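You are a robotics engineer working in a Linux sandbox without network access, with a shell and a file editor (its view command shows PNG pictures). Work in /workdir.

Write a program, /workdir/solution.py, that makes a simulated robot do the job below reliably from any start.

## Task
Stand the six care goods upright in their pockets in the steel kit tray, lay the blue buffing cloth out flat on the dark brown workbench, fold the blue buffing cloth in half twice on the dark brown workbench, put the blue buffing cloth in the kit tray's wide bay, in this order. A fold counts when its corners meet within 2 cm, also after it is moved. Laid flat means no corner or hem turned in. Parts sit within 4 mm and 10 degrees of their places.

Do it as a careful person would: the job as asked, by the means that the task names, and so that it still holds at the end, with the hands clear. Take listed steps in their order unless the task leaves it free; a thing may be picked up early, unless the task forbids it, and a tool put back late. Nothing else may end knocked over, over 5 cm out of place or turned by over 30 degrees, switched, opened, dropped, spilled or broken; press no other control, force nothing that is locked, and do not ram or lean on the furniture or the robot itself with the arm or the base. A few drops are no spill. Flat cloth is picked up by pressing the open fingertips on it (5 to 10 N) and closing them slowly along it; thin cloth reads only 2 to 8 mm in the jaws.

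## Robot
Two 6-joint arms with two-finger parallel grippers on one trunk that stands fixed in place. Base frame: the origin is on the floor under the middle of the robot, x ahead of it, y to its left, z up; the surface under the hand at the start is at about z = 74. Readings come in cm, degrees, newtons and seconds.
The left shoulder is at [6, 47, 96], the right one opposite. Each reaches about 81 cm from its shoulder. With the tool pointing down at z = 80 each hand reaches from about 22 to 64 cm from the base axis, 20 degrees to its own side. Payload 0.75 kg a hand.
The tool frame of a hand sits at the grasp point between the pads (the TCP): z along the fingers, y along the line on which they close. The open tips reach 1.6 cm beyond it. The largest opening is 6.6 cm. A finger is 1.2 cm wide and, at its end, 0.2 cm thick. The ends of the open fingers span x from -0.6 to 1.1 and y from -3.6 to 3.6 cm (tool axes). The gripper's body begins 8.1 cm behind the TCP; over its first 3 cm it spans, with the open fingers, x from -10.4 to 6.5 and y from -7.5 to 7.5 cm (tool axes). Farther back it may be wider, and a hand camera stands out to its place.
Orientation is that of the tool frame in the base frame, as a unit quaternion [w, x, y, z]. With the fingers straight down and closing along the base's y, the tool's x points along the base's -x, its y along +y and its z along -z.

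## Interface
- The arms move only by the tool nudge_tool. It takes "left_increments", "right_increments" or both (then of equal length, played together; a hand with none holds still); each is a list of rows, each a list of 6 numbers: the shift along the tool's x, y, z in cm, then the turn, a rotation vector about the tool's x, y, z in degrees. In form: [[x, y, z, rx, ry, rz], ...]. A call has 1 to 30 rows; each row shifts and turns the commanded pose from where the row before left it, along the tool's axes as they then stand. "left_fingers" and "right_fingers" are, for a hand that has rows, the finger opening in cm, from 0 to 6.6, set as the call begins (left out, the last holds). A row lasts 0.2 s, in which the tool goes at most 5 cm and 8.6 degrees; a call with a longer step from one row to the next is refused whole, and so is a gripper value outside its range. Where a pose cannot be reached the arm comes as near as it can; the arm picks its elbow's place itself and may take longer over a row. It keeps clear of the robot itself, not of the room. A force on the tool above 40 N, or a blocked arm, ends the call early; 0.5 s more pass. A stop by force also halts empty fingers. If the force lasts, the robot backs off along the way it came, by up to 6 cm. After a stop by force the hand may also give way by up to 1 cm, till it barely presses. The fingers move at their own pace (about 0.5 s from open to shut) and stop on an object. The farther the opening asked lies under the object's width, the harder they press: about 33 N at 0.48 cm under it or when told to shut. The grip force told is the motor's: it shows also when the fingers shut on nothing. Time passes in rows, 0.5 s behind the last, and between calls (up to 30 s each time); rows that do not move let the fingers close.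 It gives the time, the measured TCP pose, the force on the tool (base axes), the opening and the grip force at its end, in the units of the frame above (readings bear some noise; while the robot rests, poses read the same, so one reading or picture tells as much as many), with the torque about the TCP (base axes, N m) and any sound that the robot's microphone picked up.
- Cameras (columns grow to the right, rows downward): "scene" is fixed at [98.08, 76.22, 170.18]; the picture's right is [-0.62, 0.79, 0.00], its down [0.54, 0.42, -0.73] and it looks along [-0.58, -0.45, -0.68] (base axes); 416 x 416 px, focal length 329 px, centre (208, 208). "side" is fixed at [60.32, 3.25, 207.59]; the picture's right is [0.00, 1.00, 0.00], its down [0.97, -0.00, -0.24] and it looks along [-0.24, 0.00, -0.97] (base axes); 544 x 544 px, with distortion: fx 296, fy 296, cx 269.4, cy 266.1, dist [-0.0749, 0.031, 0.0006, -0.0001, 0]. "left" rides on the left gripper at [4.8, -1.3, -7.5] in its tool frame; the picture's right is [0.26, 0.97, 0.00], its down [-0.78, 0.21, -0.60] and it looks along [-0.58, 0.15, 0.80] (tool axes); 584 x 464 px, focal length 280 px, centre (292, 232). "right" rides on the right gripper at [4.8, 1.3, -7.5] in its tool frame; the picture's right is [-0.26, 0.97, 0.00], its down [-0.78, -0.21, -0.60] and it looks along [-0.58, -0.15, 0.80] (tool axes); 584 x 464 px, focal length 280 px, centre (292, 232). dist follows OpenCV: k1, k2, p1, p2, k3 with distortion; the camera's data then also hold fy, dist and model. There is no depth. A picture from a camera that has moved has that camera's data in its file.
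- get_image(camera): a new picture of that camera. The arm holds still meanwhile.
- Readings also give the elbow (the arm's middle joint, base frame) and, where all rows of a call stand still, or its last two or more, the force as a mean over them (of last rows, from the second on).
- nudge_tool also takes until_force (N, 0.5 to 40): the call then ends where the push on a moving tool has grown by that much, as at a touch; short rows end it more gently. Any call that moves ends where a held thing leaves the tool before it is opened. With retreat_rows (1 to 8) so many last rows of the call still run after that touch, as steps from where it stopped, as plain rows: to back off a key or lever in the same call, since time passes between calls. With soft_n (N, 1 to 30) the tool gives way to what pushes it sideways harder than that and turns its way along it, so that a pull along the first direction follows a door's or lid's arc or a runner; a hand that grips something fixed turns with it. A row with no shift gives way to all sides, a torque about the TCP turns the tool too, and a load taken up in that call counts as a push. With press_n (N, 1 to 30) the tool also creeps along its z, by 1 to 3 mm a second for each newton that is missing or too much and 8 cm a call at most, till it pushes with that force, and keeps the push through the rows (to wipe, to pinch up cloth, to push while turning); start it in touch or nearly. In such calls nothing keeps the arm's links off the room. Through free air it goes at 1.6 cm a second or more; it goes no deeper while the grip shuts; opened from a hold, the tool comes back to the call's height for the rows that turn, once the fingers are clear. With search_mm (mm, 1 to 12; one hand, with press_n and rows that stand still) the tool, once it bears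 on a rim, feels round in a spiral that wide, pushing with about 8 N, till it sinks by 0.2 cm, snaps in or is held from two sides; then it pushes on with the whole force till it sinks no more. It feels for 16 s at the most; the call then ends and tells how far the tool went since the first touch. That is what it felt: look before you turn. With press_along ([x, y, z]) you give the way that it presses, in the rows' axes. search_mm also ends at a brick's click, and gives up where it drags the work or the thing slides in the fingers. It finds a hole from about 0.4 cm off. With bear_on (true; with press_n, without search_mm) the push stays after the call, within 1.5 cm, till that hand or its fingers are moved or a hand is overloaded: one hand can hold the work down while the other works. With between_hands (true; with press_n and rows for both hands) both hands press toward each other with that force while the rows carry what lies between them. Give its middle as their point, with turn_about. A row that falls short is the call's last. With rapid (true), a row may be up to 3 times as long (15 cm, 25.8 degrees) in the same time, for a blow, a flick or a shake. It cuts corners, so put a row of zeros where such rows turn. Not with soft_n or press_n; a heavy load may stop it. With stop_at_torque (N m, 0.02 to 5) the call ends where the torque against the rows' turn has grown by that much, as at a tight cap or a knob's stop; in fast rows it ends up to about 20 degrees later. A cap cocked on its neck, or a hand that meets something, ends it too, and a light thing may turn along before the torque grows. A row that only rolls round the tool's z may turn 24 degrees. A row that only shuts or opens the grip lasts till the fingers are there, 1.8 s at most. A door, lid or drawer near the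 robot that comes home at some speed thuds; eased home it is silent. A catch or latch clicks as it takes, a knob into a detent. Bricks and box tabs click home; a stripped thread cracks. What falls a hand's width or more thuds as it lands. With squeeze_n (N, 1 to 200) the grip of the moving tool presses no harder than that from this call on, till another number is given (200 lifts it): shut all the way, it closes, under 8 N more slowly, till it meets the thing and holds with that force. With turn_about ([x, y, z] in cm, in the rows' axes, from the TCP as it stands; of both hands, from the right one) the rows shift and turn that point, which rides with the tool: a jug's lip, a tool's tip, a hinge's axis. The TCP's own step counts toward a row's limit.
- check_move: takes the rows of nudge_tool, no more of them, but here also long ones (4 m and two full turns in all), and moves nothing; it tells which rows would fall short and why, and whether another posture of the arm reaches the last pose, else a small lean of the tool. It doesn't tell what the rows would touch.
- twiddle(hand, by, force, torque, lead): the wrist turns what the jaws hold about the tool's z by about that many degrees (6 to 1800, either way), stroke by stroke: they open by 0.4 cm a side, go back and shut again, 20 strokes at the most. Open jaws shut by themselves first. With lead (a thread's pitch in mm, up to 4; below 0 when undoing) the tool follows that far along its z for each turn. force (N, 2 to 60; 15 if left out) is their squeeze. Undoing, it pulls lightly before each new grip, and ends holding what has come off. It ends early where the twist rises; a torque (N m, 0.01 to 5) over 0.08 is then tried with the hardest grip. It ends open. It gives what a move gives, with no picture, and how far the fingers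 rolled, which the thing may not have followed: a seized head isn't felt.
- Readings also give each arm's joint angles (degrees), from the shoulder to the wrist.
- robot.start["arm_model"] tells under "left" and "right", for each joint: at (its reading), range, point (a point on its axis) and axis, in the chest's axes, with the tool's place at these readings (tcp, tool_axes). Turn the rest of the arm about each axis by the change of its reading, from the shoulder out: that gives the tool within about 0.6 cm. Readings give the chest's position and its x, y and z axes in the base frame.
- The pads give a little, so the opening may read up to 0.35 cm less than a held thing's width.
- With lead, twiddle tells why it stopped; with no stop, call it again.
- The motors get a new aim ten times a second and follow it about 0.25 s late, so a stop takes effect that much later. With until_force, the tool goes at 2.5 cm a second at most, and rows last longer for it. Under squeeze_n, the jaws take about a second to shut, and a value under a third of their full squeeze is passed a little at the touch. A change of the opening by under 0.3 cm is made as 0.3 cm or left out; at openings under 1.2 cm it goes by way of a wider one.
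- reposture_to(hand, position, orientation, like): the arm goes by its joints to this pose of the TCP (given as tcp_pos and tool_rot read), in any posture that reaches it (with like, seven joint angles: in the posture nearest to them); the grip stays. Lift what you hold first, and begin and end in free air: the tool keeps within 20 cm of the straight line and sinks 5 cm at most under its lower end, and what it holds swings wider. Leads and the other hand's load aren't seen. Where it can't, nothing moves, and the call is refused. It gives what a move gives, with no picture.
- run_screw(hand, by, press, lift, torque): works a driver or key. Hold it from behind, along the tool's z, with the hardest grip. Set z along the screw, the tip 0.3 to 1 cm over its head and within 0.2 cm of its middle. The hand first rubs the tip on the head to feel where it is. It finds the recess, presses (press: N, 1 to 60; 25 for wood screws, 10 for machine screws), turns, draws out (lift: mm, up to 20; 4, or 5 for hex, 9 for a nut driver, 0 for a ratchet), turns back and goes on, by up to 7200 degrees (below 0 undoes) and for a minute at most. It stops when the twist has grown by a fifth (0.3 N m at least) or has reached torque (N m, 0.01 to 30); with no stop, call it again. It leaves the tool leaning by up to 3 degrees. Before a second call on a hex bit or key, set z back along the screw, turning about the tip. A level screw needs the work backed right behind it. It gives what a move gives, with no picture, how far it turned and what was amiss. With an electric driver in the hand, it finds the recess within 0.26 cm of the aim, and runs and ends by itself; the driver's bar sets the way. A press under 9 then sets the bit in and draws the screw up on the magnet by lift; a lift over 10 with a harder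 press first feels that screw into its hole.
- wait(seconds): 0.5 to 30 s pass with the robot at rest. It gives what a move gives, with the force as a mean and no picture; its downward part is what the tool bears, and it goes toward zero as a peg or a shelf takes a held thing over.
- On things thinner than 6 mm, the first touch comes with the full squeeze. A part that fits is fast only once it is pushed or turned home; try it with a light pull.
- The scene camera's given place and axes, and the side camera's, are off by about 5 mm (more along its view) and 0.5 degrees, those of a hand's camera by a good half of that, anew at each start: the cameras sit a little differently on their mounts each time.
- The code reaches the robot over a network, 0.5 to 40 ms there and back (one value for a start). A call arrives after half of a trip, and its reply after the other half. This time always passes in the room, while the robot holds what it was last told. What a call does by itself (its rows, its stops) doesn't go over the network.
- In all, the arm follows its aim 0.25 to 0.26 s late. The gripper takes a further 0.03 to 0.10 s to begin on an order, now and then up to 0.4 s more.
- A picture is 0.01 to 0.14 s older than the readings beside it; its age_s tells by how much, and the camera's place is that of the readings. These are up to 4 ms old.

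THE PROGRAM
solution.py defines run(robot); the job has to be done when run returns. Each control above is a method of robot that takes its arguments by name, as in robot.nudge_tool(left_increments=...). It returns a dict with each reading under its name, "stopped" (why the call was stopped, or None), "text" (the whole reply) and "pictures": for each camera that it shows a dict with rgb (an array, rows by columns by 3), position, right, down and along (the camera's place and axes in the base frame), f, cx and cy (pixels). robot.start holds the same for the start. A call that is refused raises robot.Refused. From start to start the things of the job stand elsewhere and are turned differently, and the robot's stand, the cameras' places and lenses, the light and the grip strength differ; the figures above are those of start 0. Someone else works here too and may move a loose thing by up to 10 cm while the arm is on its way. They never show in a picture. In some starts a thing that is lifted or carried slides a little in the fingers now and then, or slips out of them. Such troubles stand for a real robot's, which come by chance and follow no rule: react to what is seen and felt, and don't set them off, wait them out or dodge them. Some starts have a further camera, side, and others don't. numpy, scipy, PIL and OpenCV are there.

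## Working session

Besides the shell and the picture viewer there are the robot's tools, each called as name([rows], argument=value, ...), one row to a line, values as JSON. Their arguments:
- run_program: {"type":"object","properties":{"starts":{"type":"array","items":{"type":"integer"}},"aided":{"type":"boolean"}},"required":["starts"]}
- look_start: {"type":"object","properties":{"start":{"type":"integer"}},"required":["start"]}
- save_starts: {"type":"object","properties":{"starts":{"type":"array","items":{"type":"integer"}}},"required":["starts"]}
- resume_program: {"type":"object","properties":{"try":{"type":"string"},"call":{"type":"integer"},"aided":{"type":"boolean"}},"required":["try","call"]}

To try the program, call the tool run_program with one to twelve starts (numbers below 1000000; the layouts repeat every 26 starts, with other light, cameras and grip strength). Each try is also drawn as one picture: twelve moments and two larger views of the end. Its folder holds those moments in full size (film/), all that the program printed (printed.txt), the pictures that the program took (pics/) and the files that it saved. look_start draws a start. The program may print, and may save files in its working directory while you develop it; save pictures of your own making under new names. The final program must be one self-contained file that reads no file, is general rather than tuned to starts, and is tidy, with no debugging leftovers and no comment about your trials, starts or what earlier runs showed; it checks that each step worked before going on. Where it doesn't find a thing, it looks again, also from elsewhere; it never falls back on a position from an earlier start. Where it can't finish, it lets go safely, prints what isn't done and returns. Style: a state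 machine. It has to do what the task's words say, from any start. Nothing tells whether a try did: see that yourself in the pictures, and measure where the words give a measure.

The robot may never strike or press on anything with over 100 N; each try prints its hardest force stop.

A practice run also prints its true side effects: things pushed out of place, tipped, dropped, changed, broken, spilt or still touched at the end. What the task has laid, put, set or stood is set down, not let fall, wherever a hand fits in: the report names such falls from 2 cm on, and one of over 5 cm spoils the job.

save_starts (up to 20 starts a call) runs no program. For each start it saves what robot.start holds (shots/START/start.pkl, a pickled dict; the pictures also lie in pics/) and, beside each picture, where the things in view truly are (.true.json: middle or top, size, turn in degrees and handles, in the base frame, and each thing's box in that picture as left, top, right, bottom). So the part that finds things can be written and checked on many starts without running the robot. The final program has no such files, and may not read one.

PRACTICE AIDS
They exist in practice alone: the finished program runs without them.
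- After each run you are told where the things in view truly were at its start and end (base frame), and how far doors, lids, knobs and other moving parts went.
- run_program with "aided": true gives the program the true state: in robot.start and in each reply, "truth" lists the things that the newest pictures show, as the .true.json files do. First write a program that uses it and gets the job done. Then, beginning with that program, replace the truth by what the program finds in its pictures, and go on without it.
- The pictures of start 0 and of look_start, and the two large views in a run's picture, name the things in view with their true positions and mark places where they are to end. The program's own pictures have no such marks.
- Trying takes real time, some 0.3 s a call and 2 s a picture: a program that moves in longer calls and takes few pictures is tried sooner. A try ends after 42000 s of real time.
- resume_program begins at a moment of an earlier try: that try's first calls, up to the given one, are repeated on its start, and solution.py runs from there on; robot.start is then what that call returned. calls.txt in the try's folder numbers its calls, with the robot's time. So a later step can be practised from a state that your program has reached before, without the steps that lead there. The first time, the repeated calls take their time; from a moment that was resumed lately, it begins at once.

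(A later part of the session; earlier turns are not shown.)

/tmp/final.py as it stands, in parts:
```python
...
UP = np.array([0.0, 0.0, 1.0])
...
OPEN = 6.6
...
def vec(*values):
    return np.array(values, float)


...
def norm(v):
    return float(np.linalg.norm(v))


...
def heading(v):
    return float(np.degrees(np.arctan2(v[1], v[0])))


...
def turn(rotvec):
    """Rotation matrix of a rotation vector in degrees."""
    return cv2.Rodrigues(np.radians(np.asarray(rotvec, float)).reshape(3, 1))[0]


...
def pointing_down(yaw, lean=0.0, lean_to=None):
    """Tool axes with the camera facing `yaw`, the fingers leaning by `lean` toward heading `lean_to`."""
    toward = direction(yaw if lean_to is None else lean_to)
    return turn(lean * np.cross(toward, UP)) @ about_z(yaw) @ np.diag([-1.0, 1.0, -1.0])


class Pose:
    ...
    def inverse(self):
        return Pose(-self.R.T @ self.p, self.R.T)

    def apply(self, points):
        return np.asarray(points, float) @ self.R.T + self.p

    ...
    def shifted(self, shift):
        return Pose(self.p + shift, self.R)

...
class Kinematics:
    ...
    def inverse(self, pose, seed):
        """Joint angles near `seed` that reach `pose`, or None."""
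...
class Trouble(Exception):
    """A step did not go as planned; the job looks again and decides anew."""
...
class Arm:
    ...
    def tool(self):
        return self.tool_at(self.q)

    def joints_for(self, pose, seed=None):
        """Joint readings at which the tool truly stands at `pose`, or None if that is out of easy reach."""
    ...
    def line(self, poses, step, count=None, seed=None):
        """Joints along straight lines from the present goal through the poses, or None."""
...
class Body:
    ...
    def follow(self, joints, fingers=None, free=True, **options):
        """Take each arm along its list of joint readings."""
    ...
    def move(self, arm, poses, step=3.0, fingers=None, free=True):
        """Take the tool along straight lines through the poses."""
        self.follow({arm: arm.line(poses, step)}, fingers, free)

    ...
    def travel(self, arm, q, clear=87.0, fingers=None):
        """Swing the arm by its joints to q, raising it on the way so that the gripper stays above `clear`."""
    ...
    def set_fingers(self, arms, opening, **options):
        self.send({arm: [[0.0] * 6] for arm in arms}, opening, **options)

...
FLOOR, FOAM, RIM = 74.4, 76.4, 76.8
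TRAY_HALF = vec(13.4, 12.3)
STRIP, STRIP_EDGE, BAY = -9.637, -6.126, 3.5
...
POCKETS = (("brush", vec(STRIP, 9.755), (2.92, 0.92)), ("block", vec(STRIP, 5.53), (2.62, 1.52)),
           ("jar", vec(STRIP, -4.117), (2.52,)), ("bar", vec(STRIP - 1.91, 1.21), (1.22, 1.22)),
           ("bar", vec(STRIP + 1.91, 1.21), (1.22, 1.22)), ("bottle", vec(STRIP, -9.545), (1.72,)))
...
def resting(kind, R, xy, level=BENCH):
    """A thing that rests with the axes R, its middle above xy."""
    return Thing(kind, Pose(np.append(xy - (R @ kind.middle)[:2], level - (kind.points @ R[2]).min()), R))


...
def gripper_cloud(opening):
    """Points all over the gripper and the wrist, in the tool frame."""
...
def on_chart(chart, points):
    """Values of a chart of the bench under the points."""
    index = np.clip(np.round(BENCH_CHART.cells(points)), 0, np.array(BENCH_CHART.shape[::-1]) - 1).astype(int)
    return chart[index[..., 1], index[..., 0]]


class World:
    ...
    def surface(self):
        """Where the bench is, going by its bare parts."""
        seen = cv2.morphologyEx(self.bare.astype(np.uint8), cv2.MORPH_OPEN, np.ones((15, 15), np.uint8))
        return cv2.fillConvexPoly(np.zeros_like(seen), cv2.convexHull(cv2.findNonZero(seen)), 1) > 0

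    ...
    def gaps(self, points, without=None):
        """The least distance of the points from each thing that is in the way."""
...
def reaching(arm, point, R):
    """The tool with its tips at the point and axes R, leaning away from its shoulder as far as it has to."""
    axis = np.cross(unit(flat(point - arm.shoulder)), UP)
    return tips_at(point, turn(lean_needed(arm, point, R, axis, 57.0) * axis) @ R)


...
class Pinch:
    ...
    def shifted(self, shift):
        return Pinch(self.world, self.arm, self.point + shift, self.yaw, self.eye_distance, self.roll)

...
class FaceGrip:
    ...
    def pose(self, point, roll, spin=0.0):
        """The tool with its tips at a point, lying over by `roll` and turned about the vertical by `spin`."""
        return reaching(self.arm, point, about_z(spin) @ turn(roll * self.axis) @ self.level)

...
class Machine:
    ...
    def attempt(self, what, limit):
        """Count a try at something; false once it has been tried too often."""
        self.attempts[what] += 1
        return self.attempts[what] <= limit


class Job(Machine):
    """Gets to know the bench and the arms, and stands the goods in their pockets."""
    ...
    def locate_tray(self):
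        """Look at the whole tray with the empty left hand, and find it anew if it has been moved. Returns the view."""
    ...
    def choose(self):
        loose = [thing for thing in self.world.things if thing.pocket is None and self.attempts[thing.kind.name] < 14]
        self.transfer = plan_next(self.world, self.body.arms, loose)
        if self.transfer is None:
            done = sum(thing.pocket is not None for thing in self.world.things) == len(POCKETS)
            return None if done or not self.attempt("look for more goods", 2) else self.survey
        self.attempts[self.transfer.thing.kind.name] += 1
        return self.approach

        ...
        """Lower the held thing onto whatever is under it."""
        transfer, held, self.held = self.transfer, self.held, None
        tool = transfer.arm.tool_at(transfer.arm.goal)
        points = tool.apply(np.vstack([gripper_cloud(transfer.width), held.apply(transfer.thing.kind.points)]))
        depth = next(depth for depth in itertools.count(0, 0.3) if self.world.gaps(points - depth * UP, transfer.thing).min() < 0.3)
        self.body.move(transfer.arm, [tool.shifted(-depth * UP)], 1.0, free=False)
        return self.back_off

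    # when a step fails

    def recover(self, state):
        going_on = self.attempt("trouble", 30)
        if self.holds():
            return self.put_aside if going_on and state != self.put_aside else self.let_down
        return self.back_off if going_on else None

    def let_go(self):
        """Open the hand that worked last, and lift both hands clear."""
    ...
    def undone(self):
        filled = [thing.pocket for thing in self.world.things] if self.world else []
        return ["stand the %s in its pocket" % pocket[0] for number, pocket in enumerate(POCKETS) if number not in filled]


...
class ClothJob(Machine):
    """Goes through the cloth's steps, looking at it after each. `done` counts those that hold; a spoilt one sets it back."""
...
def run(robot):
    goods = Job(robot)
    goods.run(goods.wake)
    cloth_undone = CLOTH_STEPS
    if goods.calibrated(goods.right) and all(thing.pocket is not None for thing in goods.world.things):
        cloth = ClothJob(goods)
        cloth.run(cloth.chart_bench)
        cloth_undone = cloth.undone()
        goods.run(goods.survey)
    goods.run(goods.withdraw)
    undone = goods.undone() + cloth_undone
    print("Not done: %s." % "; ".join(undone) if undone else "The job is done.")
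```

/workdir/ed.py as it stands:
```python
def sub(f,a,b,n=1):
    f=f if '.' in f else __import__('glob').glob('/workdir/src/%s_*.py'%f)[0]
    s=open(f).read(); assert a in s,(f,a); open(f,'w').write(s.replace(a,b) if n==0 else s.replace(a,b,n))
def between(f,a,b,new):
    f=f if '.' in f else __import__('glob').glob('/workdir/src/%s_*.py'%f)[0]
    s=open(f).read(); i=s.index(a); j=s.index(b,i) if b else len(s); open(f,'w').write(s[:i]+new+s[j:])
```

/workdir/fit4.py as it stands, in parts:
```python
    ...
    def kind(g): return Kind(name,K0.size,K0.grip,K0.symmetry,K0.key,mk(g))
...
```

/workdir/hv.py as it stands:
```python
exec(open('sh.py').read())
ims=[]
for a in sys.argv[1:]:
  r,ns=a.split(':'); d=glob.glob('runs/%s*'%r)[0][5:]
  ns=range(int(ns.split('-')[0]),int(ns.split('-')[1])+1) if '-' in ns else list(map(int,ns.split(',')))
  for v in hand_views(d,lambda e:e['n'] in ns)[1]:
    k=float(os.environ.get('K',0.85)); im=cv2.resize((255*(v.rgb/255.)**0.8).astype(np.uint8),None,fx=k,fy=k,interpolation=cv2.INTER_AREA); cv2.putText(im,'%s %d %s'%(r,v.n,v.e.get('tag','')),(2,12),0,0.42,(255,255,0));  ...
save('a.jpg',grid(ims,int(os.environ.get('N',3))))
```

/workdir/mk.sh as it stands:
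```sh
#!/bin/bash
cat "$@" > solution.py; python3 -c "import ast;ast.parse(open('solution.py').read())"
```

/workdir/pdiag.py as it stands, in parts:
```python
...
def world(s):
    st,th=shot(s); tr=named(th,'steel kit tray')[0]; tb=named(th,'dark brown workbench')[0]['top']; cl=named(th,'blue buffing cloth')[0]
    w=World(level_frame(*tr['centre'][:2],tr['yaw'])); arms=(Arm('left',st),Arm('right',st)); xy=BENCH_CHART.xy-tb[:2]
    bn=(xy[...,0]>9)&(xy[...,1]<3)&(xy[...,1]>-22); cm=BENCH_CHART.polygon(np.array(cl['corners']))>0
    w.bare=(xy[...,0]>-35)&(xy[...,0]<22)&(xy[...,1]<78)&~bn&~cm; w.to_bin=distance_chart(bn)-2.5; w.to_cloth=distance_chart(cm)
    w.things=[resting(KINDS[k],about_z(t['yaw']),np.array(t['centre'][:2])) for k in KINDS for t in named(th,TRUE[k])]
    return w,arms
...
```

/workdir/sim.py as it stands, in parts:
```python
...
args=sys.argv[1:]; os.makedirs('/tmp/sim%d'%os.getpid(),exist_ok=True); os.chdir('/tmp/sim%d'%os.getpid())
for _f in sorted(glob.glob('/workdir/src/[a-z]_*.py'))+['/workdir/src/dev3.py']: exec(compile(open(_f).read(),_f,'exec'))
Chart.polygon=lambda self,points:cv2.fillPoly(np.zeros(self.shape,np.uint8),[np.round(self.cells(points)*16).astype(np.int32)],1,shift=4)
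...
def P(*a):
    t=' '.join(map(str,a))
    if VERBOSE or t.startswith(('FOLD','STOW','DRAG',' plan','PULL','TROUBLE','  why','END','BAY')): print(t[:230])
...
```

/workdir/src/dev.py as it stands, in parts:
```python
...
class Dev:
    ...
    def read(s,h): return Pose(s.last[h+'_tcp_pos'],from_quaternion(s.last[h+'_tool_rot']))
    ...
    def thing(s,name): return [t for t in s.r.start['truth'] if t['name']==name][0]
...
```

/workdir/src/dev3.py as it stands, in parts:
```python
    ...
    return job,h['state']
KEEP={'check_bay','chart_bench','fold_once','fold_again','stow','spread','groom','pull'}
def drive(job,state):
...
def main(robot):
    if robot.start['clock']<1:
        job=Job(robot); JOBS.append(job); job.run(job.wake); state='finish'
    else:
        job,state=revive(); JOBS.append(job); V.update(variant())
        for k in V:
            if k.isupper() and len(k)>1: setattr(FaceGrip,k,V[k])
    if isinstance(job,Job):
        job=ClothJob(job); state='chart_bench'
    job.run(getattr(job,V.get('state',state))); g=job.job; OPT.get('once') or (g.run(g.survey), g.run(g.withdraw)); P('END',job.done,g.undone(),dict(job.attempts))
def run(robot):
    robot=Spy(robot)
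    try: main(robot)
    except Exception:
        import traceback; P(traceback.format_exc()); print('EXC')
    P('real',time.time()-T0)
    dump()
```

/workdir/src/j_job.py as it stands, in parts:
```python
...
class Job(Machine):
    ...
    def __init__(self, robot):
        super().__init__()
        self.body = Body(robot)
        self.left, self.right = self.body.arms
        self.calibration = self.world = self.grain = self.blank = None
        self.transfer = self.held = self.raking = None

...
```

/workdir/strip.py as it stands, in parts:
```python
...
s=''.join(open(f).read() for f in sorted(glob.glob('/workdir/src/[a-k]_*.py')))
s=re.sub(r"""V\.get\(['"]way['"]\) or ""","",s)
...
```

```bash
cd /workdir && cat > t.py <<'E'
from ed import *
sub('j',"self.transfer = self.held = self.raking = None","self.transfer = self.held = self.raking = self.tray_home = self.tray_goal = None")
sub('j','''            return None if done or not self.attempt("look for more goods", 2) else self.survey''','''            return self.slide_tray if done or not self.attempt("look for more goods", 2) else self.survey''')
sub('j','''    # when a step fails
''','''    # room for the cloth

    def make_way(self):
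        """A tray that stands midway between the arms leaves them no room for the cloth, and goes aside for the time being."""
        home = self.world.tray.p
        if home[1] < 18 and on_chart(self.world.surface(), home + vec(0, 20, 0)):
            self.tray_home, self.tray_goal = home, home + vec(0, 10, 0)
        return self.slide_tray

    def tidy_up(self):
        """See that the goods still stand in their pockets, and the tray in its own place."""
        self.tray_goal = self.tray_home
        return self.survey

    def slide_tray(self):
        """Push the tray toward its goal, if it has one, with both fingertips on its left wall."""
        if self.tray_goal is None:
            return None
        self.locate_tray()
        body, arm, tray = self.body, self.left, self.world.tray
        left = max(np.vstack([tray.R.T, -tray.R.T]), key=lambda axis: axis[1])
        distance = (self.tray_goal - tray.p) @ left
        P('SLIDE', tray.p, heading(tray.R[:, 0]), distance)
        if abs(distance) < 1.5 or not self.attempt("slide the tray", 8):
            return None
        wall = -STRIP_EDGE if distance > 0 and left @ tray.R[:, 0] < -0.5 else np.abs(left @ tray.R[:, :2]) @ TRAY_HALF
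        way, end = np.sign(distance) * left, abs(distance)
        above, *poses = (reaching(arm, tray.p + wall * left + along * way + (FLOOR + height) * UP, pointing_down(heading(-left)))
                         for along, height in ((-3, 11), (-3, 1), (end - 0.7, 1), (end - 2.5, 1), (end - 2.5, 11)))
        body.travel(arm, arm.joints_for(above, np.zeros(6)), 85, OPEN)
        body.move(arm, poses, 0.9, free=False)
        return self.slide_tray

    # when a step fails
''')
between('j','        return ["stand the %s in its pocket"',None,'''        astray = self.tray_home is not None and norm(self.world.tray.p - self.tray_home) > 4
        return (["stand the %s in its pocket" % pocket[0] for number, pocket in enumerate(POCKETS) if number not in filled]
                + ["slide the tray back"] * int(astray))
''')
sub('k','''        cloth = ClothJob(goods)
''','''        goods.run(goods.make_way)
        cloth = ClothJob(goods)
''')
sub('k',"goods.run(goods.survey)","goods.run(goods.tidy_up)")
sub('src/dev3.py',"        job=ClothJob(job); state","        job.run(job.make_way); job=ClothJob(job); state")
sub('src/dev3.py',"g.run(g.survey)","g.run(g.tidy_up)")
sub('src/dev3.py',"KEEP={'check_bay',","KEEP={'make_way','rake','check_bay',")
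E
python3 t.py
cat > exp/droplab.py <<'E'


_seat=Job.seat
def seat(s):
    t=s.transfer; k=int(abs(SPY[0].start['left_tcp_pos'][0]*100))%3
    if not s.attempts['dropped'] and t.thing.kind.name==('bar','block','bottle')[k]:
        s.attempts['dropped']=1; a=t.arm; w=s.world; now=a.tool@s.held
        for sg in (1,-1):
            R=turn(sg*40*w.tray.R[:,0])@now.R; th=resting(t.thing.kind,R,w.tray.apply((STRIP_EDGE+2.6,0,0))[:2],FLOOR+0.5); tool=th.pose@s.held.inverse()
            path=a.line([a.tool.shifted(4*UP),tool.shifted(8*UP),tool],2.0)
            if path is not None and w.gaps(tool.apply(gripper_cloud(4.0)),t.thing).min()>-0.3:
                s.body.follow({a:path}); s.body.set_fingers([a],min(t.width+1.5,OPEN)); s.held=None; raise Trouble('LAB drop')
        P('no drop')
    return _seat(s)
Job.seat=seat
E
echo 'goods=1,gate=0,again=0,real=4500' > opts.txt; echo 'x=0' > variants.txt; ./mk.sh src/[a-k]_*.py src/dev3.py exp/droplab.py; python3 strip.py /tmp/final.py; (D=10 W=1 timeout 280 python3 -u sim.py 17 | cut -c1-200 | grep -v why); cat tl.py
```

```text
3612 lines; longest 158 ; over 140: 17
== layout 17 tray [36.3 23.6] 91 table [ 55.  -35.5]
PULL [ 27.83 -12.63] right 61
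 plan [36.4  1.4] [ 40.8 -41. ] [(array([35.65, -3.1 ]), -39, 4.0), (array([ 40.55, -36.25]), 6, 0.0)] lay [ 37.  -17.5] 0 1 hang 22.0 cost 9.1 ends
 plan [48.42  6.38] [ 25.6  -24.04] [(array([45.42,  2.38]), -59, 7.0), (array([ 28.6 , -21.54]), -37, 0.0)] lay [ 43. -13.] 18 -1 hang 26.0 cost 4.4 hem
 plan [50.86  9.74] [ 63.   -26.92] [(array([51.11,  6.24]), 18, 42.0), (array([ 59.  , -25.92]), 131, 17.0)] lay [ 40.  -14.5] 6 1 hang 26.0 cost 15.3 again
FOLD1 [(array([38.2 ,  2.86]), -84, 0.0), (array([ 41.8 , -31.86]), 96, 0.0)] lay [ 41.5 -28. ] 6 1 cost 6.2
FOLD2 covered [0. 0.] gaps [0. 0.]
STOW [32.15 -9.39] 90 0 left 26.0 chi 0.9999999999999999
BAY beyond [-2.21 -2.66]
END 4 {'laying': 5, ('first fold', 5): 1, ('second fold', 5): 1, ('stow', 5): 1} calls 212 sim 384 cpu 15
# tl.py RUN: compact timeline
import sys,glob,re
for d in sorted(glob.glob('runs/%s*'%sys.argv[1])):
    out=[]
    for l in open(d+'/out.txt',errors='ignore'):
        m=re.match(r'\[(\d+) (\d+)s\] +(.*)',l)
        if not m: continue
        n,t=m[1],m[3]
        if t.startswith('TRUE decide open'): w=t.split(); out.append('(%s)'%w[3][1:] if w[3]<'1' else '(1)')
        elif t.startswith('plan '): out.append('%s@%s'%(t.split()[-1],n))
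        elif t.startswith('PULL'): out.append('pull@'+n)
        elif t.startswith('KEPT chart_bench'): out.append('CLOTH@'+n)
        elif t.startswith('PLAN'): out.append(t.split()[1]+t.split()[2][0].upper())
        elif t.startswith('corner'): out.append(t.split()[-1][:3])
        elif t.startswith('TRUE groomed'): out.append('[flat %s]'%t.split()[3])
        elif t.startswith('FOLD1'): out.append('\n   F1@'+n+' way'+t.split()[-3])
        elif t.startswith('FOLD2 gap'): out.append('gap'+t.split()[2])
        elif t.startswith('flap') and float(t.split()[1])>0.15: out.append('flap'+t.split()[1])
        elif t.startswith('FOLD2'): out.append('F2@'+n)
        elif t.startswith('TRUE shut'): out.append('shut'+t.split()[2])
        elif t.startswith(('TRUE free','TRUE FINAL')): out.append('[true %s]'%t.split()[-1])
        elif t.startswith('STOW'): out.append('STOW@'+n)
        elif t.startswith('DRAG'): out.append('DRAG@'+n)
        elif t.startswith('BAY'): out.append(re.sub(' +',' ',t))
        elif t.startswith(('TROUBLE','STOPPED','REFUSED')): out.append('{%s:%s}'%(n,t[8:70]))
        elif t.startswith(('END','real','TIME')): out.append(t[:50])
        if t.startswith('TRUE decide open') and 0.45<float(t.split()[3])<0.6 and 'F1' in ''.join(out[-2:]): out.append('g'+'/'.join(t.split('gaps')[1].strip(' [').split()[:2]))
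    print('==',d[5:],' '.join(out))
```

run_program(starts=[43,71,73,75], aided=true)

```text
start 43: the program ran to its end; ended at 1988 s after 1257 calls; force stops 0; side effects: none; picture: runs/202_start43/film.png
truly, at the start (base frame, cm): steel kit tray middle [36.3, 13.6, 75.4], turned 91.0 degrees; polish bottle middle [52.7, 4.3, 78.4], turned -15.0 degrees; wax jar middle [46.5, 38.6, 76.0], turned -60.0 degrees; buffing bar middle [60.6, 36.2, 77.1], turned 92.0 degrees; buffing bar middle [54.4, 20.6, 77.1], turned -13.0 degrees; scouring block middle [60.2, 11.5, 76.3], turned -58.0 degrees; hand brush middle [68.1, 30.4, 76.5], turned -132.0 degrees; blue buffing cloth middle [41.8, -18.1, 76.7], its own corners [[43.8, -23.8, 74.1], [52.7, -23.3, 74.1], [47.0, -22.8, 79.3], [30.6, -11.2, 74.1]], 19% lying open; dark brown workbench top [55.0, -35.5, 74.0], turned -90.0 degrees; kit tray's wide bay top [36.3, 17.1, 74.4], turned 91.0 degrees
truly, at the end (base frame, cm): steel kit tray middle [37.4, 13.6, 75.4], turned 93.0 degrees; polish bottle middle [47.4, 4.5, 78.8], turned -8.0 degrees; wax jar middle [42.0, 4.3, 76.4], turned -71.0 degrees; buffing bar middle [36.8, 2.2, 77.5], turned 92.0 degrees; buffing bar middle [36.6, 6.0, 77.5], turned 93.0 degrees; scouring block middle [32.4, 3.9, 76.7], turned -87.0 degrees; hand brush middle [28.1, 3.7, 76.9], turned -87.0 degrees; blue buffing cloth middle [36.0, -14.8, 74.3], its own corners [[20.0, -32.6, 74.6], [49.2, -34.2, 74.1], [51.1, 0.7, 75.7], [25.2, -1.7, 74.5]], 85% lying open; dark brown workbench top [55.0, -35.5, 74.0], turned -90.0 degrees; kit tray's wide bay top [37.3, 17.1, 74.4], turned 93.0 degrees

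start 71: the program ran to its end; ended at 2203 s after 1357 calls; force stops 0; side effects: none; picture: runs/202_start71/film.png
truly, at the start (base frame, cm): steel kit tray middle [40.2, 51.8, 75.4], turned -93.0 degrees; polish bottle middle [73.3, 45.3, 78.4], turned -44.0 degrees; wax jar middle [72.1, 26.5, 76.0], turned -77.0 degrees; buffing bar middle [66.7, 35.7, 77.1], turned 160.0 degrees; buffing bar middle [64.7, 47.3, 77.1], turned -65.0 degrees; scouring block middle [51.5, 22.5, 76.3], turned 120.0 degrees; hand brush middle [60.3, 36.0, 76.5], turned 122.0 degrees; blue buffing cloth middle [42.1, 9.2, 76.1], its own corners [[46.5, 6.1, 74.1], [54.8, 12.2, 74.1], [49.7, 6.5, 76.9], [30.6, 6.1, 74.2]], 19% lying open; dark brown workbench top [60.0, -10.5, 74.0], turned -90.0 degrees; kit tray's wide bay top [40.0, 48.3, 74.4], turned -93.0 degrees
truly, at the end (base frame, cm): steel kit tray middle [40.1, 52.2, 75.4], turned -92.0 degrees; polish bottle middle [31.1, 62.3, 78.8], turned 127.0 degrees; wax jar middle [36.3, 62.0, 76.4], turned -30.0 degrees; buffing bar middle [41.8, 63.7, 77.5], turned 88.0 degrees; buffing bar middle [41.5, 59.8, 77.5], turned -92.0 degrees; scouring block middle [46.1, 61.6, 76.7], turned 88.0 degrees; hand brush middle [50.3, 61.4, 76.9], turned 87.0 degrees; blue buffing cloth middle [41.2, 47.1, 74.8], its own corners [[50.8, 40.2, 74.6], [50.3, 40.1, 75.7], [51.2, 41.0, 75.2], [49.9, 41.5, 76.2]], 26% lying open; dark brown workbench top [60.0, -10.5, 74.0], turned -90.0 degrees; kit tray's wide bay top [39.9, 48.7, 74.4], turned -92.0 degrees
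truly, parts that move: spray bottle trigger turns from 0 (shut) to 20 (open) degrees: -0 at the start, -0 to -0 on the way, -0 at the end

start 73: the program ran to its end; ended at 1106 s after 715 calls; force stops 0; side effects: none; picture: runs/202_start73/film.png
truly, at the start (base frame, cm): steel kit tray middle [37.5, 46.2, 75.4], turned -92.0 degrees; polish bottle middle [61.9, 47.3, 78.4], turned 8.0 degrees; wax jar middle [65.0, 13.9, 76.0], turned 49.0 degrees; buffing bar middle [65.7, 57.1, 77.1], turned -88.0 degrees; buffing bar middle [61.3, 34.3, 77.1], turned -149.0 degrees; scouring block middle [72.9, 28.0, 76.3], turned -80.0 degrees; hand brush middle [68.6, 50.0, 76.5], turned 94.0 degrees; blue buffing cloth middle [40.8, 15.5, 76.4], its own corners [[42.1, 9.4, 74.2], [51.6, 9.8, 74.1], [44.1, 9.0, 76.1], [31.8, 23.6, 74.1]], 18% lying open; dark brown workbench top [60.0, -10.5, 74.0], turned -90.0 degrees; kit tray's wide bay top [37.4, 42.7, 74.4], turned -92.0 degrees
truly, at the end (base frame, cm): steel kit tray middle [37.4, 46.9, 75.4], turned -91.0 degrees; polish bottle middle [28.0, 56.6, 78.8], turned 40.0 degrees; wax jar middle [33.6, 56.4, 76.4], turned 101.0 degrees; buffing bar middle [38.9, 58.4, 77.5], turned -1.0 degrees; buffing bar middle [38.8, 54.5, 77.5], turned 180.0 degrees; scouring block middle [43.2, 56.2, 76.9], turned 94.0 degrees; hand brush middle [47.4, 56.2, 76.9], turned 89.0 degrees; blue buffing cloth middle [36.3, 44.7, 75.3], its own corners [[48.0, 49.4, 74.7], [46.8, 50.1, 74.7], [28.8, 41.7, 74.5], [47.9, 48.6, 74.5]], 26% lying open; dark brown workbench top [60.0, -10.5, 74.0], turned -90.0 degrees; kit tray's wide bay top [37.4, 43.4, 74.4], turned -91.0 degrees
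truly, parts that move: spray bottle trigger turns from 0 (shut) to 20 (open) degrees: -0 at the start, -0 to -0 on the way, -0 at the end

start 75: the program ran to its end; ended at 1631 s after 1006 calls; force stops 0; side effects: none; picture: runs/202_start75/film.png
truly, at the start (base frame, cm): steel kit tray middle [39.5, 43.4, 75.4], turned -89.0 degrees; polish bottle middle [71.1, 54.0, 78.4], turned -175.0 degrees; wax jar middle [57.4, 20.2, 76.0], turned -75.0 degrees; buffing bar middle [71.6, 41.8, 77.1], turned -151.0 degrees; buffing bar middle [65.7, 39.9, 77.1], turned -127.0 degrees; scouring block middle [61.3, 50.2, 76.3], turned -79.0 degrees; hand brush middle [59.0, 33.4, 76.5], turned 108.0 degrees; blue buffing cloth middle [38.1, 10.7, 77.1], its own corners [[39.3, 5.4, 74.1], [46.6, 3.0, 74.9], [41.3, 6.6, 77.6], [33.1, 19.4, 74.1]], 17% lying open; dark brown workbench top [60.0, -10.5, 74.0], turned -90.0 degrees; kit tray's wide bay top [39.5, 39.9, 74.4], turned -89.0 degrees
truly, at the end (base frame, cm): steel kit tray middle [39.1, 44.2, 75.4], turned -89.0 degrees; polish bottle middle [29.4, 53.5, 78.8], turned -85.0 degrees; wax jar middle [34.6, 53.6, 76.4], turned -77.0 degrees; buffing bar middle [40.1, 55.8, 77.5], turned -179.0 degrees; buffing bar middle [40.2, 51.8, 77.5], turned -89.0 degrees; scouring block middle [44.5, 53.8, 76.7], turned -89.0 degrees; hand brush middle [48.5, 54.0, 76.9], turned 91.0 degrees; blue buffing cloth middle [39.3, 42.1, 75.0], its own corners [[49.4, 48.0, 74.8], [48.3, 48.3, 75.7], [48.6, 48.0, 74.5], [49.2, 47.9, 74.7]], 26% lying open; dark brown workbench top [60.0, -10.5, 74.0], turned -90.0 degrees; kit tray's wide bay top [39.2, 40.7, 74.4], turned -89.0 degrees
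truly, parts that move: spray bottle trigger turns from 0 (shut) to 20 (open) degrees: -0 at the start, -0 to -0 on the way, -0 at the end
```

```bash
cd /workdir && python3 - <<'E'
from ed import *
between('tl.py',"        elif t.startswith('FOLD2 gap')","        elif t.startswith(('TRUE free'",'''        elif t.startswith('LAYERS'): out.append('%s %s%s/%s'%(t.split()[1],t.split(']')[1].split()[0],'F'*('FLAP' in t),t.split('max')[-1].split()[0] if 'max' in t else ''))
        elif t.startswith('shut'): out.append('shut'+t.split()[1])
        elif t.startswith(('RAKE','SLIDE')): out.append(t.split()[0]+'@'+n+(' '+t.split()[-1][:4])*(t[0]=='S'))
        elif t.startswith('NEAT'): out.append(t)
''')
E
python3 tl.py 202
```

```text
== 202_start43 jarL blockL blockL barL {158:seat LAB drop} barL bottleL brushL brushL RAKE@300 barL barL SLIDE@403 9.94 SLIDE@408 0.93 CLOTH@408 (.19) pull@428 (.52) hem@450 {483:spread right hand out of reach, approached as far as the arm c} (.54) ends@495 (.64) hem@529 (.84) again@564 (.86) again@600 {631:spread right hand out of reach, approached as far as the arm c} (.93) over@640 (.81) again@679 {706:spread right hand out of reach, approached as far as the arm c} (.98) 0.5 0.6 2.2 2.2 over@727 (.71) hem@756 (.99) 0.6 0.8 0.3 1.9 2.0 again@814 {849:spread right hand out of reach, approached as far as the arm c} (.96) over@859 (.84) pull@894 (.35) ends@916 (.71) hem@951 (.94) again@997 {1007:spread the left hand does not reach the cloth} (.92) 0.8 0.5 2.2 2.0 again@1028 (.98) 0.3 0.5 {1075:groom right hand out of reach, approached as far as the arm ca} (.98) 0.3 0.5 1.0 0.9 0.3 [flat 0.98] {1104:cramped [ 43.57 -13.89  74.  ]} again@1104 {1134:spread right hand out of reach, approached as far as the arm c} (.99) 0.6 1.2 1.2 over@1152 (.86) again@1183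 {1212:spread right hand out of reach, approached as far as the arm c} (.99) 0.8 0.6 0.4 1.1 1.2 TIME SLIDE@1251 -9.7 SLIDE@1256 -0.9 END 0 [] {'laying': 21, 'trouble': 8, ('first fold real 4549.135872125626
== 202_start71 blockL brushL barL barL bottleL bottleL {196:seat LAB drop} jarL {224:nudge_tool stopped in row 1 (left hand): the held thing left t} {225:carry stopped in row 1 (left hand): the held thing left the to} jarL jarL RAKE@291 bottleL bottleL CLOTH@354 (.19) pull@381 (.31) ends@404 (.48) hem@446 (.52) ends@484 (.54) hem@520 (.95) 0.1 1.0 1.0 1.2 0.6 0.0 [flat 0.96] 
   F1@578 way-1 (.51) g0.6/1.1 before 0.8/1.1 shut0.19 laid 1.4/16.8 (.29) pull@634 (.41) ends@657 (.41) hem@694 {706:spread the right hand does not get hold of the cloth} (.41) pull@714 (.51) ends@735 (.59) hem@776 {792:nudge_tool stopped in row 3 (left hand): the held thing left t} (.97) 1.3 1.3 again@833 (.98) -0. 0.6 0.7 0.2 [flat 0.98] 
   F1@894 way1 (.49) g0.5/2.3 hem@929 (.67) hem@969 (.62) hem@1010 (.96) 0.6 0.1 0.4 2.2 2.2 again@1069 (.97) over@1111 (.83) again@1147 (.98) 1.5 0.7 0.3 0.3 1.2 0.4 [flat 0.99] 
   F1@1212 way-1 (.51) g2.2/2.6 before 0.5/2.6 shut0.25 laid 1.8/4.0 smooth 1.7/3.4 patted 1.7/2.4 (.26) STOW@1293 shut0.42 [true 3.6] BAY beyond [-0.82 -0.3 ] laid 2.1/3.6 smooth 2.4/2.7 patted 2.4/2.2 NEAT False (.26) TIME END 0 [] {'laying': 20, ('first fold', 6): 1, ('se real 5061.702502012253
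== 202_start73 barL barL bottleL brushL brushL jarL jarL blockL blockL {266:seat LAB drop} blockL blockL {297:seat the hand cannot go there} {301:set_down the block has swung round in the fingers} blockL CLOTH@361 (.18) pull@385 (.52) hem@407 (.97) 0.2 0.1 1.9 1.5 again@463 (.99) 1.2 1.3 over@512 (.83) again@545 (1) 0.0 0.9 0.3 0.4 [flat 1.0] 
   F1@601 way1 (.51) g1./2.1 before 1.2/2.1 shut0.23 laid 2.0/1.7 smooth 1.2/1.4 patted 1.2/1.2 (.26) STOW@680 shut0.34 [true 20.7] BAY beyond [-0.14 -0.65] laid 1.0/20.7 NEAT True END 4 [] {'laying': 6, ('first fold', 6): 1, ('sec real 2124.905505180359
== 202_start75 jarL blockL brushL barL bottleL {184:seat LAB drop} barL barL RAKE@252 bottleL bottleL CLOTH@314 (.17) pull@338 {340:pull the cloth does not lie as it was seen} (.17) pull@344 (.2) {366:cramped [39.8   1.93 74.  ]} pull@366 (.51) hem@386 (.95) again@423 (.94) over@459 (.76) hem@491 (.9) again@525 (.9) again@562 (.85) again@599 (.86) over@639 (.77) hem@672 (.88) pull@717 (.45) ends@743 (.54) hem@780 (.79) hem@818 (.98) 0.2 0.3 0.1 0.9 0.4 [flat 0.99] 
   F1@882 way1 (.5) g1.1/1.6 before 0.2/1.6 shut0.28 laid 1.6/1.4 smooth 1.3/1.3 patted 1.3/1.3 (.27) STOW@966 shut0.44 [true 1.5] BAY beyond [-0.84 -1.92] laid 1.0/1.5 NEAT True END 4 [] {'laying': 19, 'trouble': 1, ('first fold real 3941.2913646698
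```

```bash
cd /workdir; sed -n '/KEPT stow/,$p' runs/202_start73/out.txt | cut -c1-170 | head -32; python3 - <<'E'
import glob,re
for f in sorted(glob.glob('runs/1[4-9]*/out.txt')+glob.glob('runs/2*/out.txt')):
    s=open(f,errors='ignore').read(); o=[]
    for part in s.split('] STOW')[1:]:
        part=part.split('TRUE decide')[0]
        a=re.search(r'shut (\d\.\d+)',part); b=re.search(r'  opening (\S+)',part); c=re.search(r'TRUE FINAL.*max (\S+)',part)
        o.append('%s/%s>%s'%tuple(x and x[1] for x in (a,b,c)))
    if o: print(f[5:-8].replace('_start','.'),*o,end=' | ')
E
```

```text
[677 1026s] KEPT stow
[680 1032s]   tray share 1.00 1 77 [0. 0. 0.] [-0.04  0.02 -0.09 -0.39 -0.23  0.03]
[680 1032s]   way -1 roll 35
[680 1032s] STOW [32.4  -9.36] 90 0 left 27.0 chi 0.9999999999999999
[682 1037s]   offset [ 0.04 -0.32] misfit 0.6 cloth 27
[684 1040s]   pressed left lean 27.0 [-0.1 -0.3  0.5] F 6.5
[688 1049s]   arch
[689 1050s]   touch [-0.99  0.25] [-4.   7.2  8.7]
[690 1052s]   slid [1.08 0.31] [-0.9  3.1  1.7]
[691 1053s]   in [2.31 0.97]
[692 1054s]   shut 0.34
[695 1064s]   opening 0.32
[698 1073s]   why {'joints left': 1}
[698 1073s] KEPT check_bay
[700 1077s]   tray share 1.00 1 79 [0. 0. 0.] [ 0.04  0.05 -0.09 -0.4  -0.23 -0.02]
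[702 1079s] TRUE FINAL x [-6.2 -6.9  1.9 -5.4] y [10.5  9.3 -8.5 10.5] z [0.3 0.3 0.1 0.1] top 76.8 max 20.7
[702 1079s] BAY beyond [-0.14 -0.65]
[702 1079s]   shape [15.33 21.73] [1.05 1.12 0.57]
[704 1083s]   top 0.50 0.02 [1.01 0.07]
[704 1083s] LAYERS laid   est [1.  0.1] 1.0  | true [0, 1, 2, 3] end [-0.5  0.8 18.1 -0.4] side [ 0.9  0.3 10.   1.7] z [0.7 0.7 0.5 0.5] max 20.7 top 76.8
[704 1083s] NEAT True
[706 1087s]   tray share 1.00 1 80 [0. 0. 0.] [ 0.03 -0.   -0.09 -0.44 -0.17  0.07]
[714 1098s]   seated 0 0.56 0.97 [ 0.01  0.23 -0.1  -0.42  0.63 -0.7 ]
[714 1098s]   seated 0 0.66 0.89 [-0.08  0.15 -0.08  0.3   0.76 -0.72]
[714 1098s]   caught [0.53 0.64] [  0.24  -0.14   1.06   1.16 -13.24   0.88]
[714 1098s]   caught [0.53 0.65] [ 0.03  0.34  1.32  8.6  -8.02  1.95]
[714 1098s]   seated 1 0.94 0.81 [ 0.11  0.09  0.26 -0.09  0.7  -0.04]
[714 1098s]   seated 1 0.92 0.82 [-0.34  0.1   0.05  1.38  5.37 -0.89]
[714 1098s]   seated 2 0.65 0.94 [ 0.03  0.15 -0.44 -2.41  1.71  0.09]
[714 1098s]   caught [0.54] [-0.18  0.01  1.02 10.67  2.83 -0.23]
[714 1098s]   seated 3 0.91 1.00 [-0.25  0.06  0.2  -1.52  1.61 -0.3 ]
[714 1098s]   seated 3 0.96 1.00 [-0.08  0.15  0.16 -0.45  0.08  0.13]
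140.9 0.44/None>3.5 | 156.9 0.44/0.42>3.5 | 170.19 0.22/None>None | 179.44 0.39/0.38>1.4 | 179.49 0.38/0.38>1.0 | 182.102 0.39/0.37>2.4 | 182.92 0.40/0.37>2.0 | 183.113 0.29/None>None 0.29/None>None 0.29/None>None 0.29/None>None 0.29/None>None 0.32/None>None 0.27/None>None 0.29/None>None 0.33/None>None | 183.116 0.28/None>None 0.32/None>None 0.28/None>None | 192.113 0.46/0.43>2.3 | 201.113 0.38/0.36>1.4 | 202.71 0.42/0.4>3.6 | 202.73 0.34/0.32>20.7 | 202.75 0.44/0.4>1.5 | 
```

```bash
cd /workdir && python3 hv.py 202_start73:675-703 202_start71:620-630,1255-1275 2>&1 | tail -2
```

```text
                                   ~~~^^^^^^^^^^^^^^^^^^
ValueError: invalid literal for int() with base 10: '630,1255'
```

View /workdir/v/a.jpg

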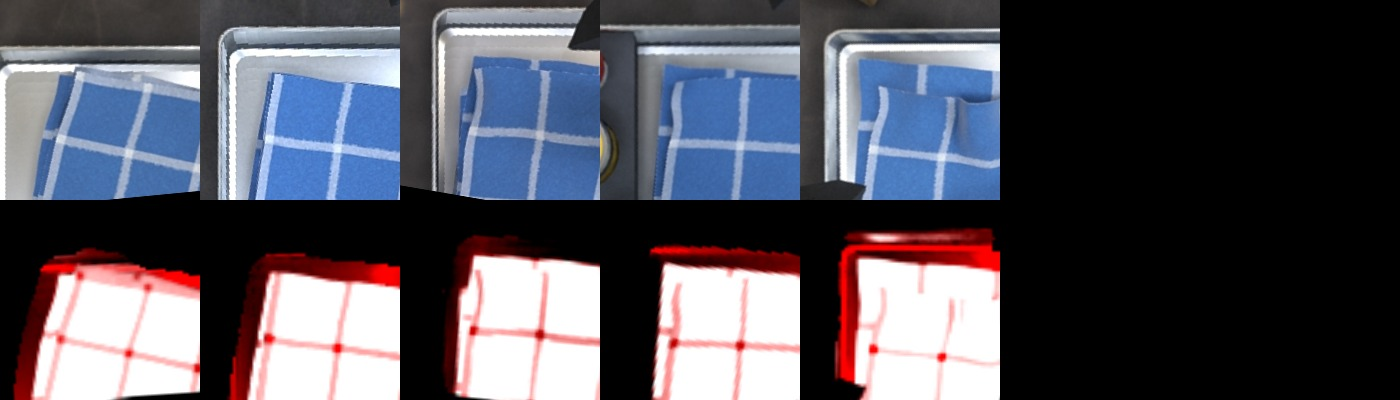

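```bash
cd /workdir && python3 hv.py 202_start73:678-705 202_start71:606-632 202_start71:1240-1292 2>&1 | tail -2; sed -n '/KEPT fold_again/,/KEPT stow\|KEPT pull/p' runs/202_start71/out.txt | grep -v "why\|offset\|views" | cut -c1-175 | head -60
```

```text
[606 921s] KEPT fold_again
[608 924s]   top 0.50 0.01 [ 0.8  -0.19]
[608 924s] LAYERS before est [ 0.8 -0.2] 0.8  | true [2, 3] end [0.4 1.2] side [1.2 1. ] z [0.4 1.1] max 1.1 top 75.4
[614 932s]   pressed right lean 0.0 [-0.2  0.1 -0.1] F 9.3
[618 939s]   arch
[619 940s]   touch [-1.43 -0.12] [-7.  -3.4 20. ]
[620 942s]   slid [-0.73 -0.01] [ 0.5 -7.3  9.7]
[621 944s]   in [1.64 0.26]
[622 945s]   shut 0.19
[624 950s]   ahead 4.4 999999999999999999000000000000000000000000000 1.0
[624 950s]   rest -0.3242851965957909
[624 950s] TRUE short in [37.8 22.2 39.4 38.5] side [6.9 9.9 8.  8.1] z [3.5 1.  0.4 1.1] top 79.7 max 17.3
[630 959s]   top 0.48 0.01 [0.07 1.42]
[630 959s] LAYERS laid   est [0.1 1.4] 1.4  | true [0, 1, 2, 3] end [ 0.  16.6  1.1  1.9] side [ 1.7 -1.   0.9  0.8] z [0.9 0.5 0.4 1.1] max 16.8 top 77.0
[630 959s] FOLD2 covered [1.13 0.  ] gaps [0.07 1.42]
[634 964s] TRUE decide open 0.29 top 77.0 [[34.7, -0.4, 0.9], [41.2, -15.9, 0.5], [35.7, -1.2, 0.4], [36.0, -2.0, 1.1]] gaps [ 1.1  1.4  2.1 14.9 15.7 16.8] level 16.8
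[634 964s]   shape [16.98 24.35] [2.67 1.99 1.31]
[634 964s]   shape [16.98 24.35] [11.45  2.84  0.66]
[634 964s] VERDICT pull
[634 964s] KEPT pull
[1249 2008s] KEPT fold_again
[1251 2012s]   top 0.55 0.03 [0.51 0.18]
[1251 2012s] LAYERS before est [0.5 0.2] 0.5  | true [0, 1] end [-0.2  1.5] side [1.4 2. ] z [0.1 2. ] max 2.6 top 76.0
[1257 2020s]   pressed right lean 0.0 [ 0.1 -0.3  0.1] F 14.5
[1262 2029s]   arch
[1263 2030s]   touch [-1.7   0.01] [-3.7 -4.5 19.5]
[1264 2032s]   slid [-0.58  0.12] [ 0.6 -9.4  8.7]
[1265 2033s]   in [1.63 0.55]
[1266 2034s]   shut 0.25
[1268 2040s]   ahead 4.6 999999999999999877700000000000000000000000000 1.0
[1268 2040s]   rest -0.2905078081871695
[1268 2040s] TRUE short in [39.8 38.  35.7 32.4] side [7.4 6.7 6.8 4.9] z [0.1 2.  4.4 3.8] top 79.0 max 8.6
[1274 2049s]   top 0.50 0.05 [1.28 1.2 ]
[1274 2049s] LAYERS laid   est [1.3 1.2] 1.8  | true [0, 1, 2, 3] end [0.3 1.5 0.7 2.5] side [1.1 1.7 1.7 3.3] z [0.1 1.5 2.1 2.5] max 4.0 top 76.6
[1277 2058s]   pressed right lean 0.0 [0.1 0.1 0.3] F 12.7
[1282 2068s]   top 0.52 0.01 [1.58 0.74]
[1282 2068s] LAYERS smooth est [1.6 0.7] 1.7  | true [0, 1, 2, 3] end [0.1 1.  0.2 2.5] side [1.2 1.2 1.7 2.8] z [0.1 1.2 1.1 2. ] max 3.4 top 76.6
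[1284 2072s]   pat right [ 0.1  0.1 -0.2] 0.5
[1285 2074s]   pat right [ 0.1  0.  -0. ] 2.5
[1288 2078s]   top 0.52 0.01 [1.58 0.74]
[1288 2078s] LAYERS patted est [1.6 0.7] 1.7  | true [0, 1, 2, 3] end [0.1 1.  0.2 1.6] side [1.2 1.1 1.7 2.1] z [0.1 1.1 1.  1.8] max 2.4 top 76.6
[1288 2078s] FOLD2 covered [0. 0.] gaps [1.58 0.74]
[1290 2082s] TRUE decide open 0.26 top 76.6 [[36.9, -0.9, 0.1], [37.2, -1.7, 1.1], [36.4, -1.1, 1.0], [36.3, -2.5, 1.8]] gaps [1.  1.  1.3 1.4 1.6 2.4] level 1.7
[1290 2082s]   shape [15.61 20.36] [0.28 0.67 0.55]
[1290 2082s] VERDICT stow
[1290 2082s] KEPT stow
```

View /workdir/v/a.jpg

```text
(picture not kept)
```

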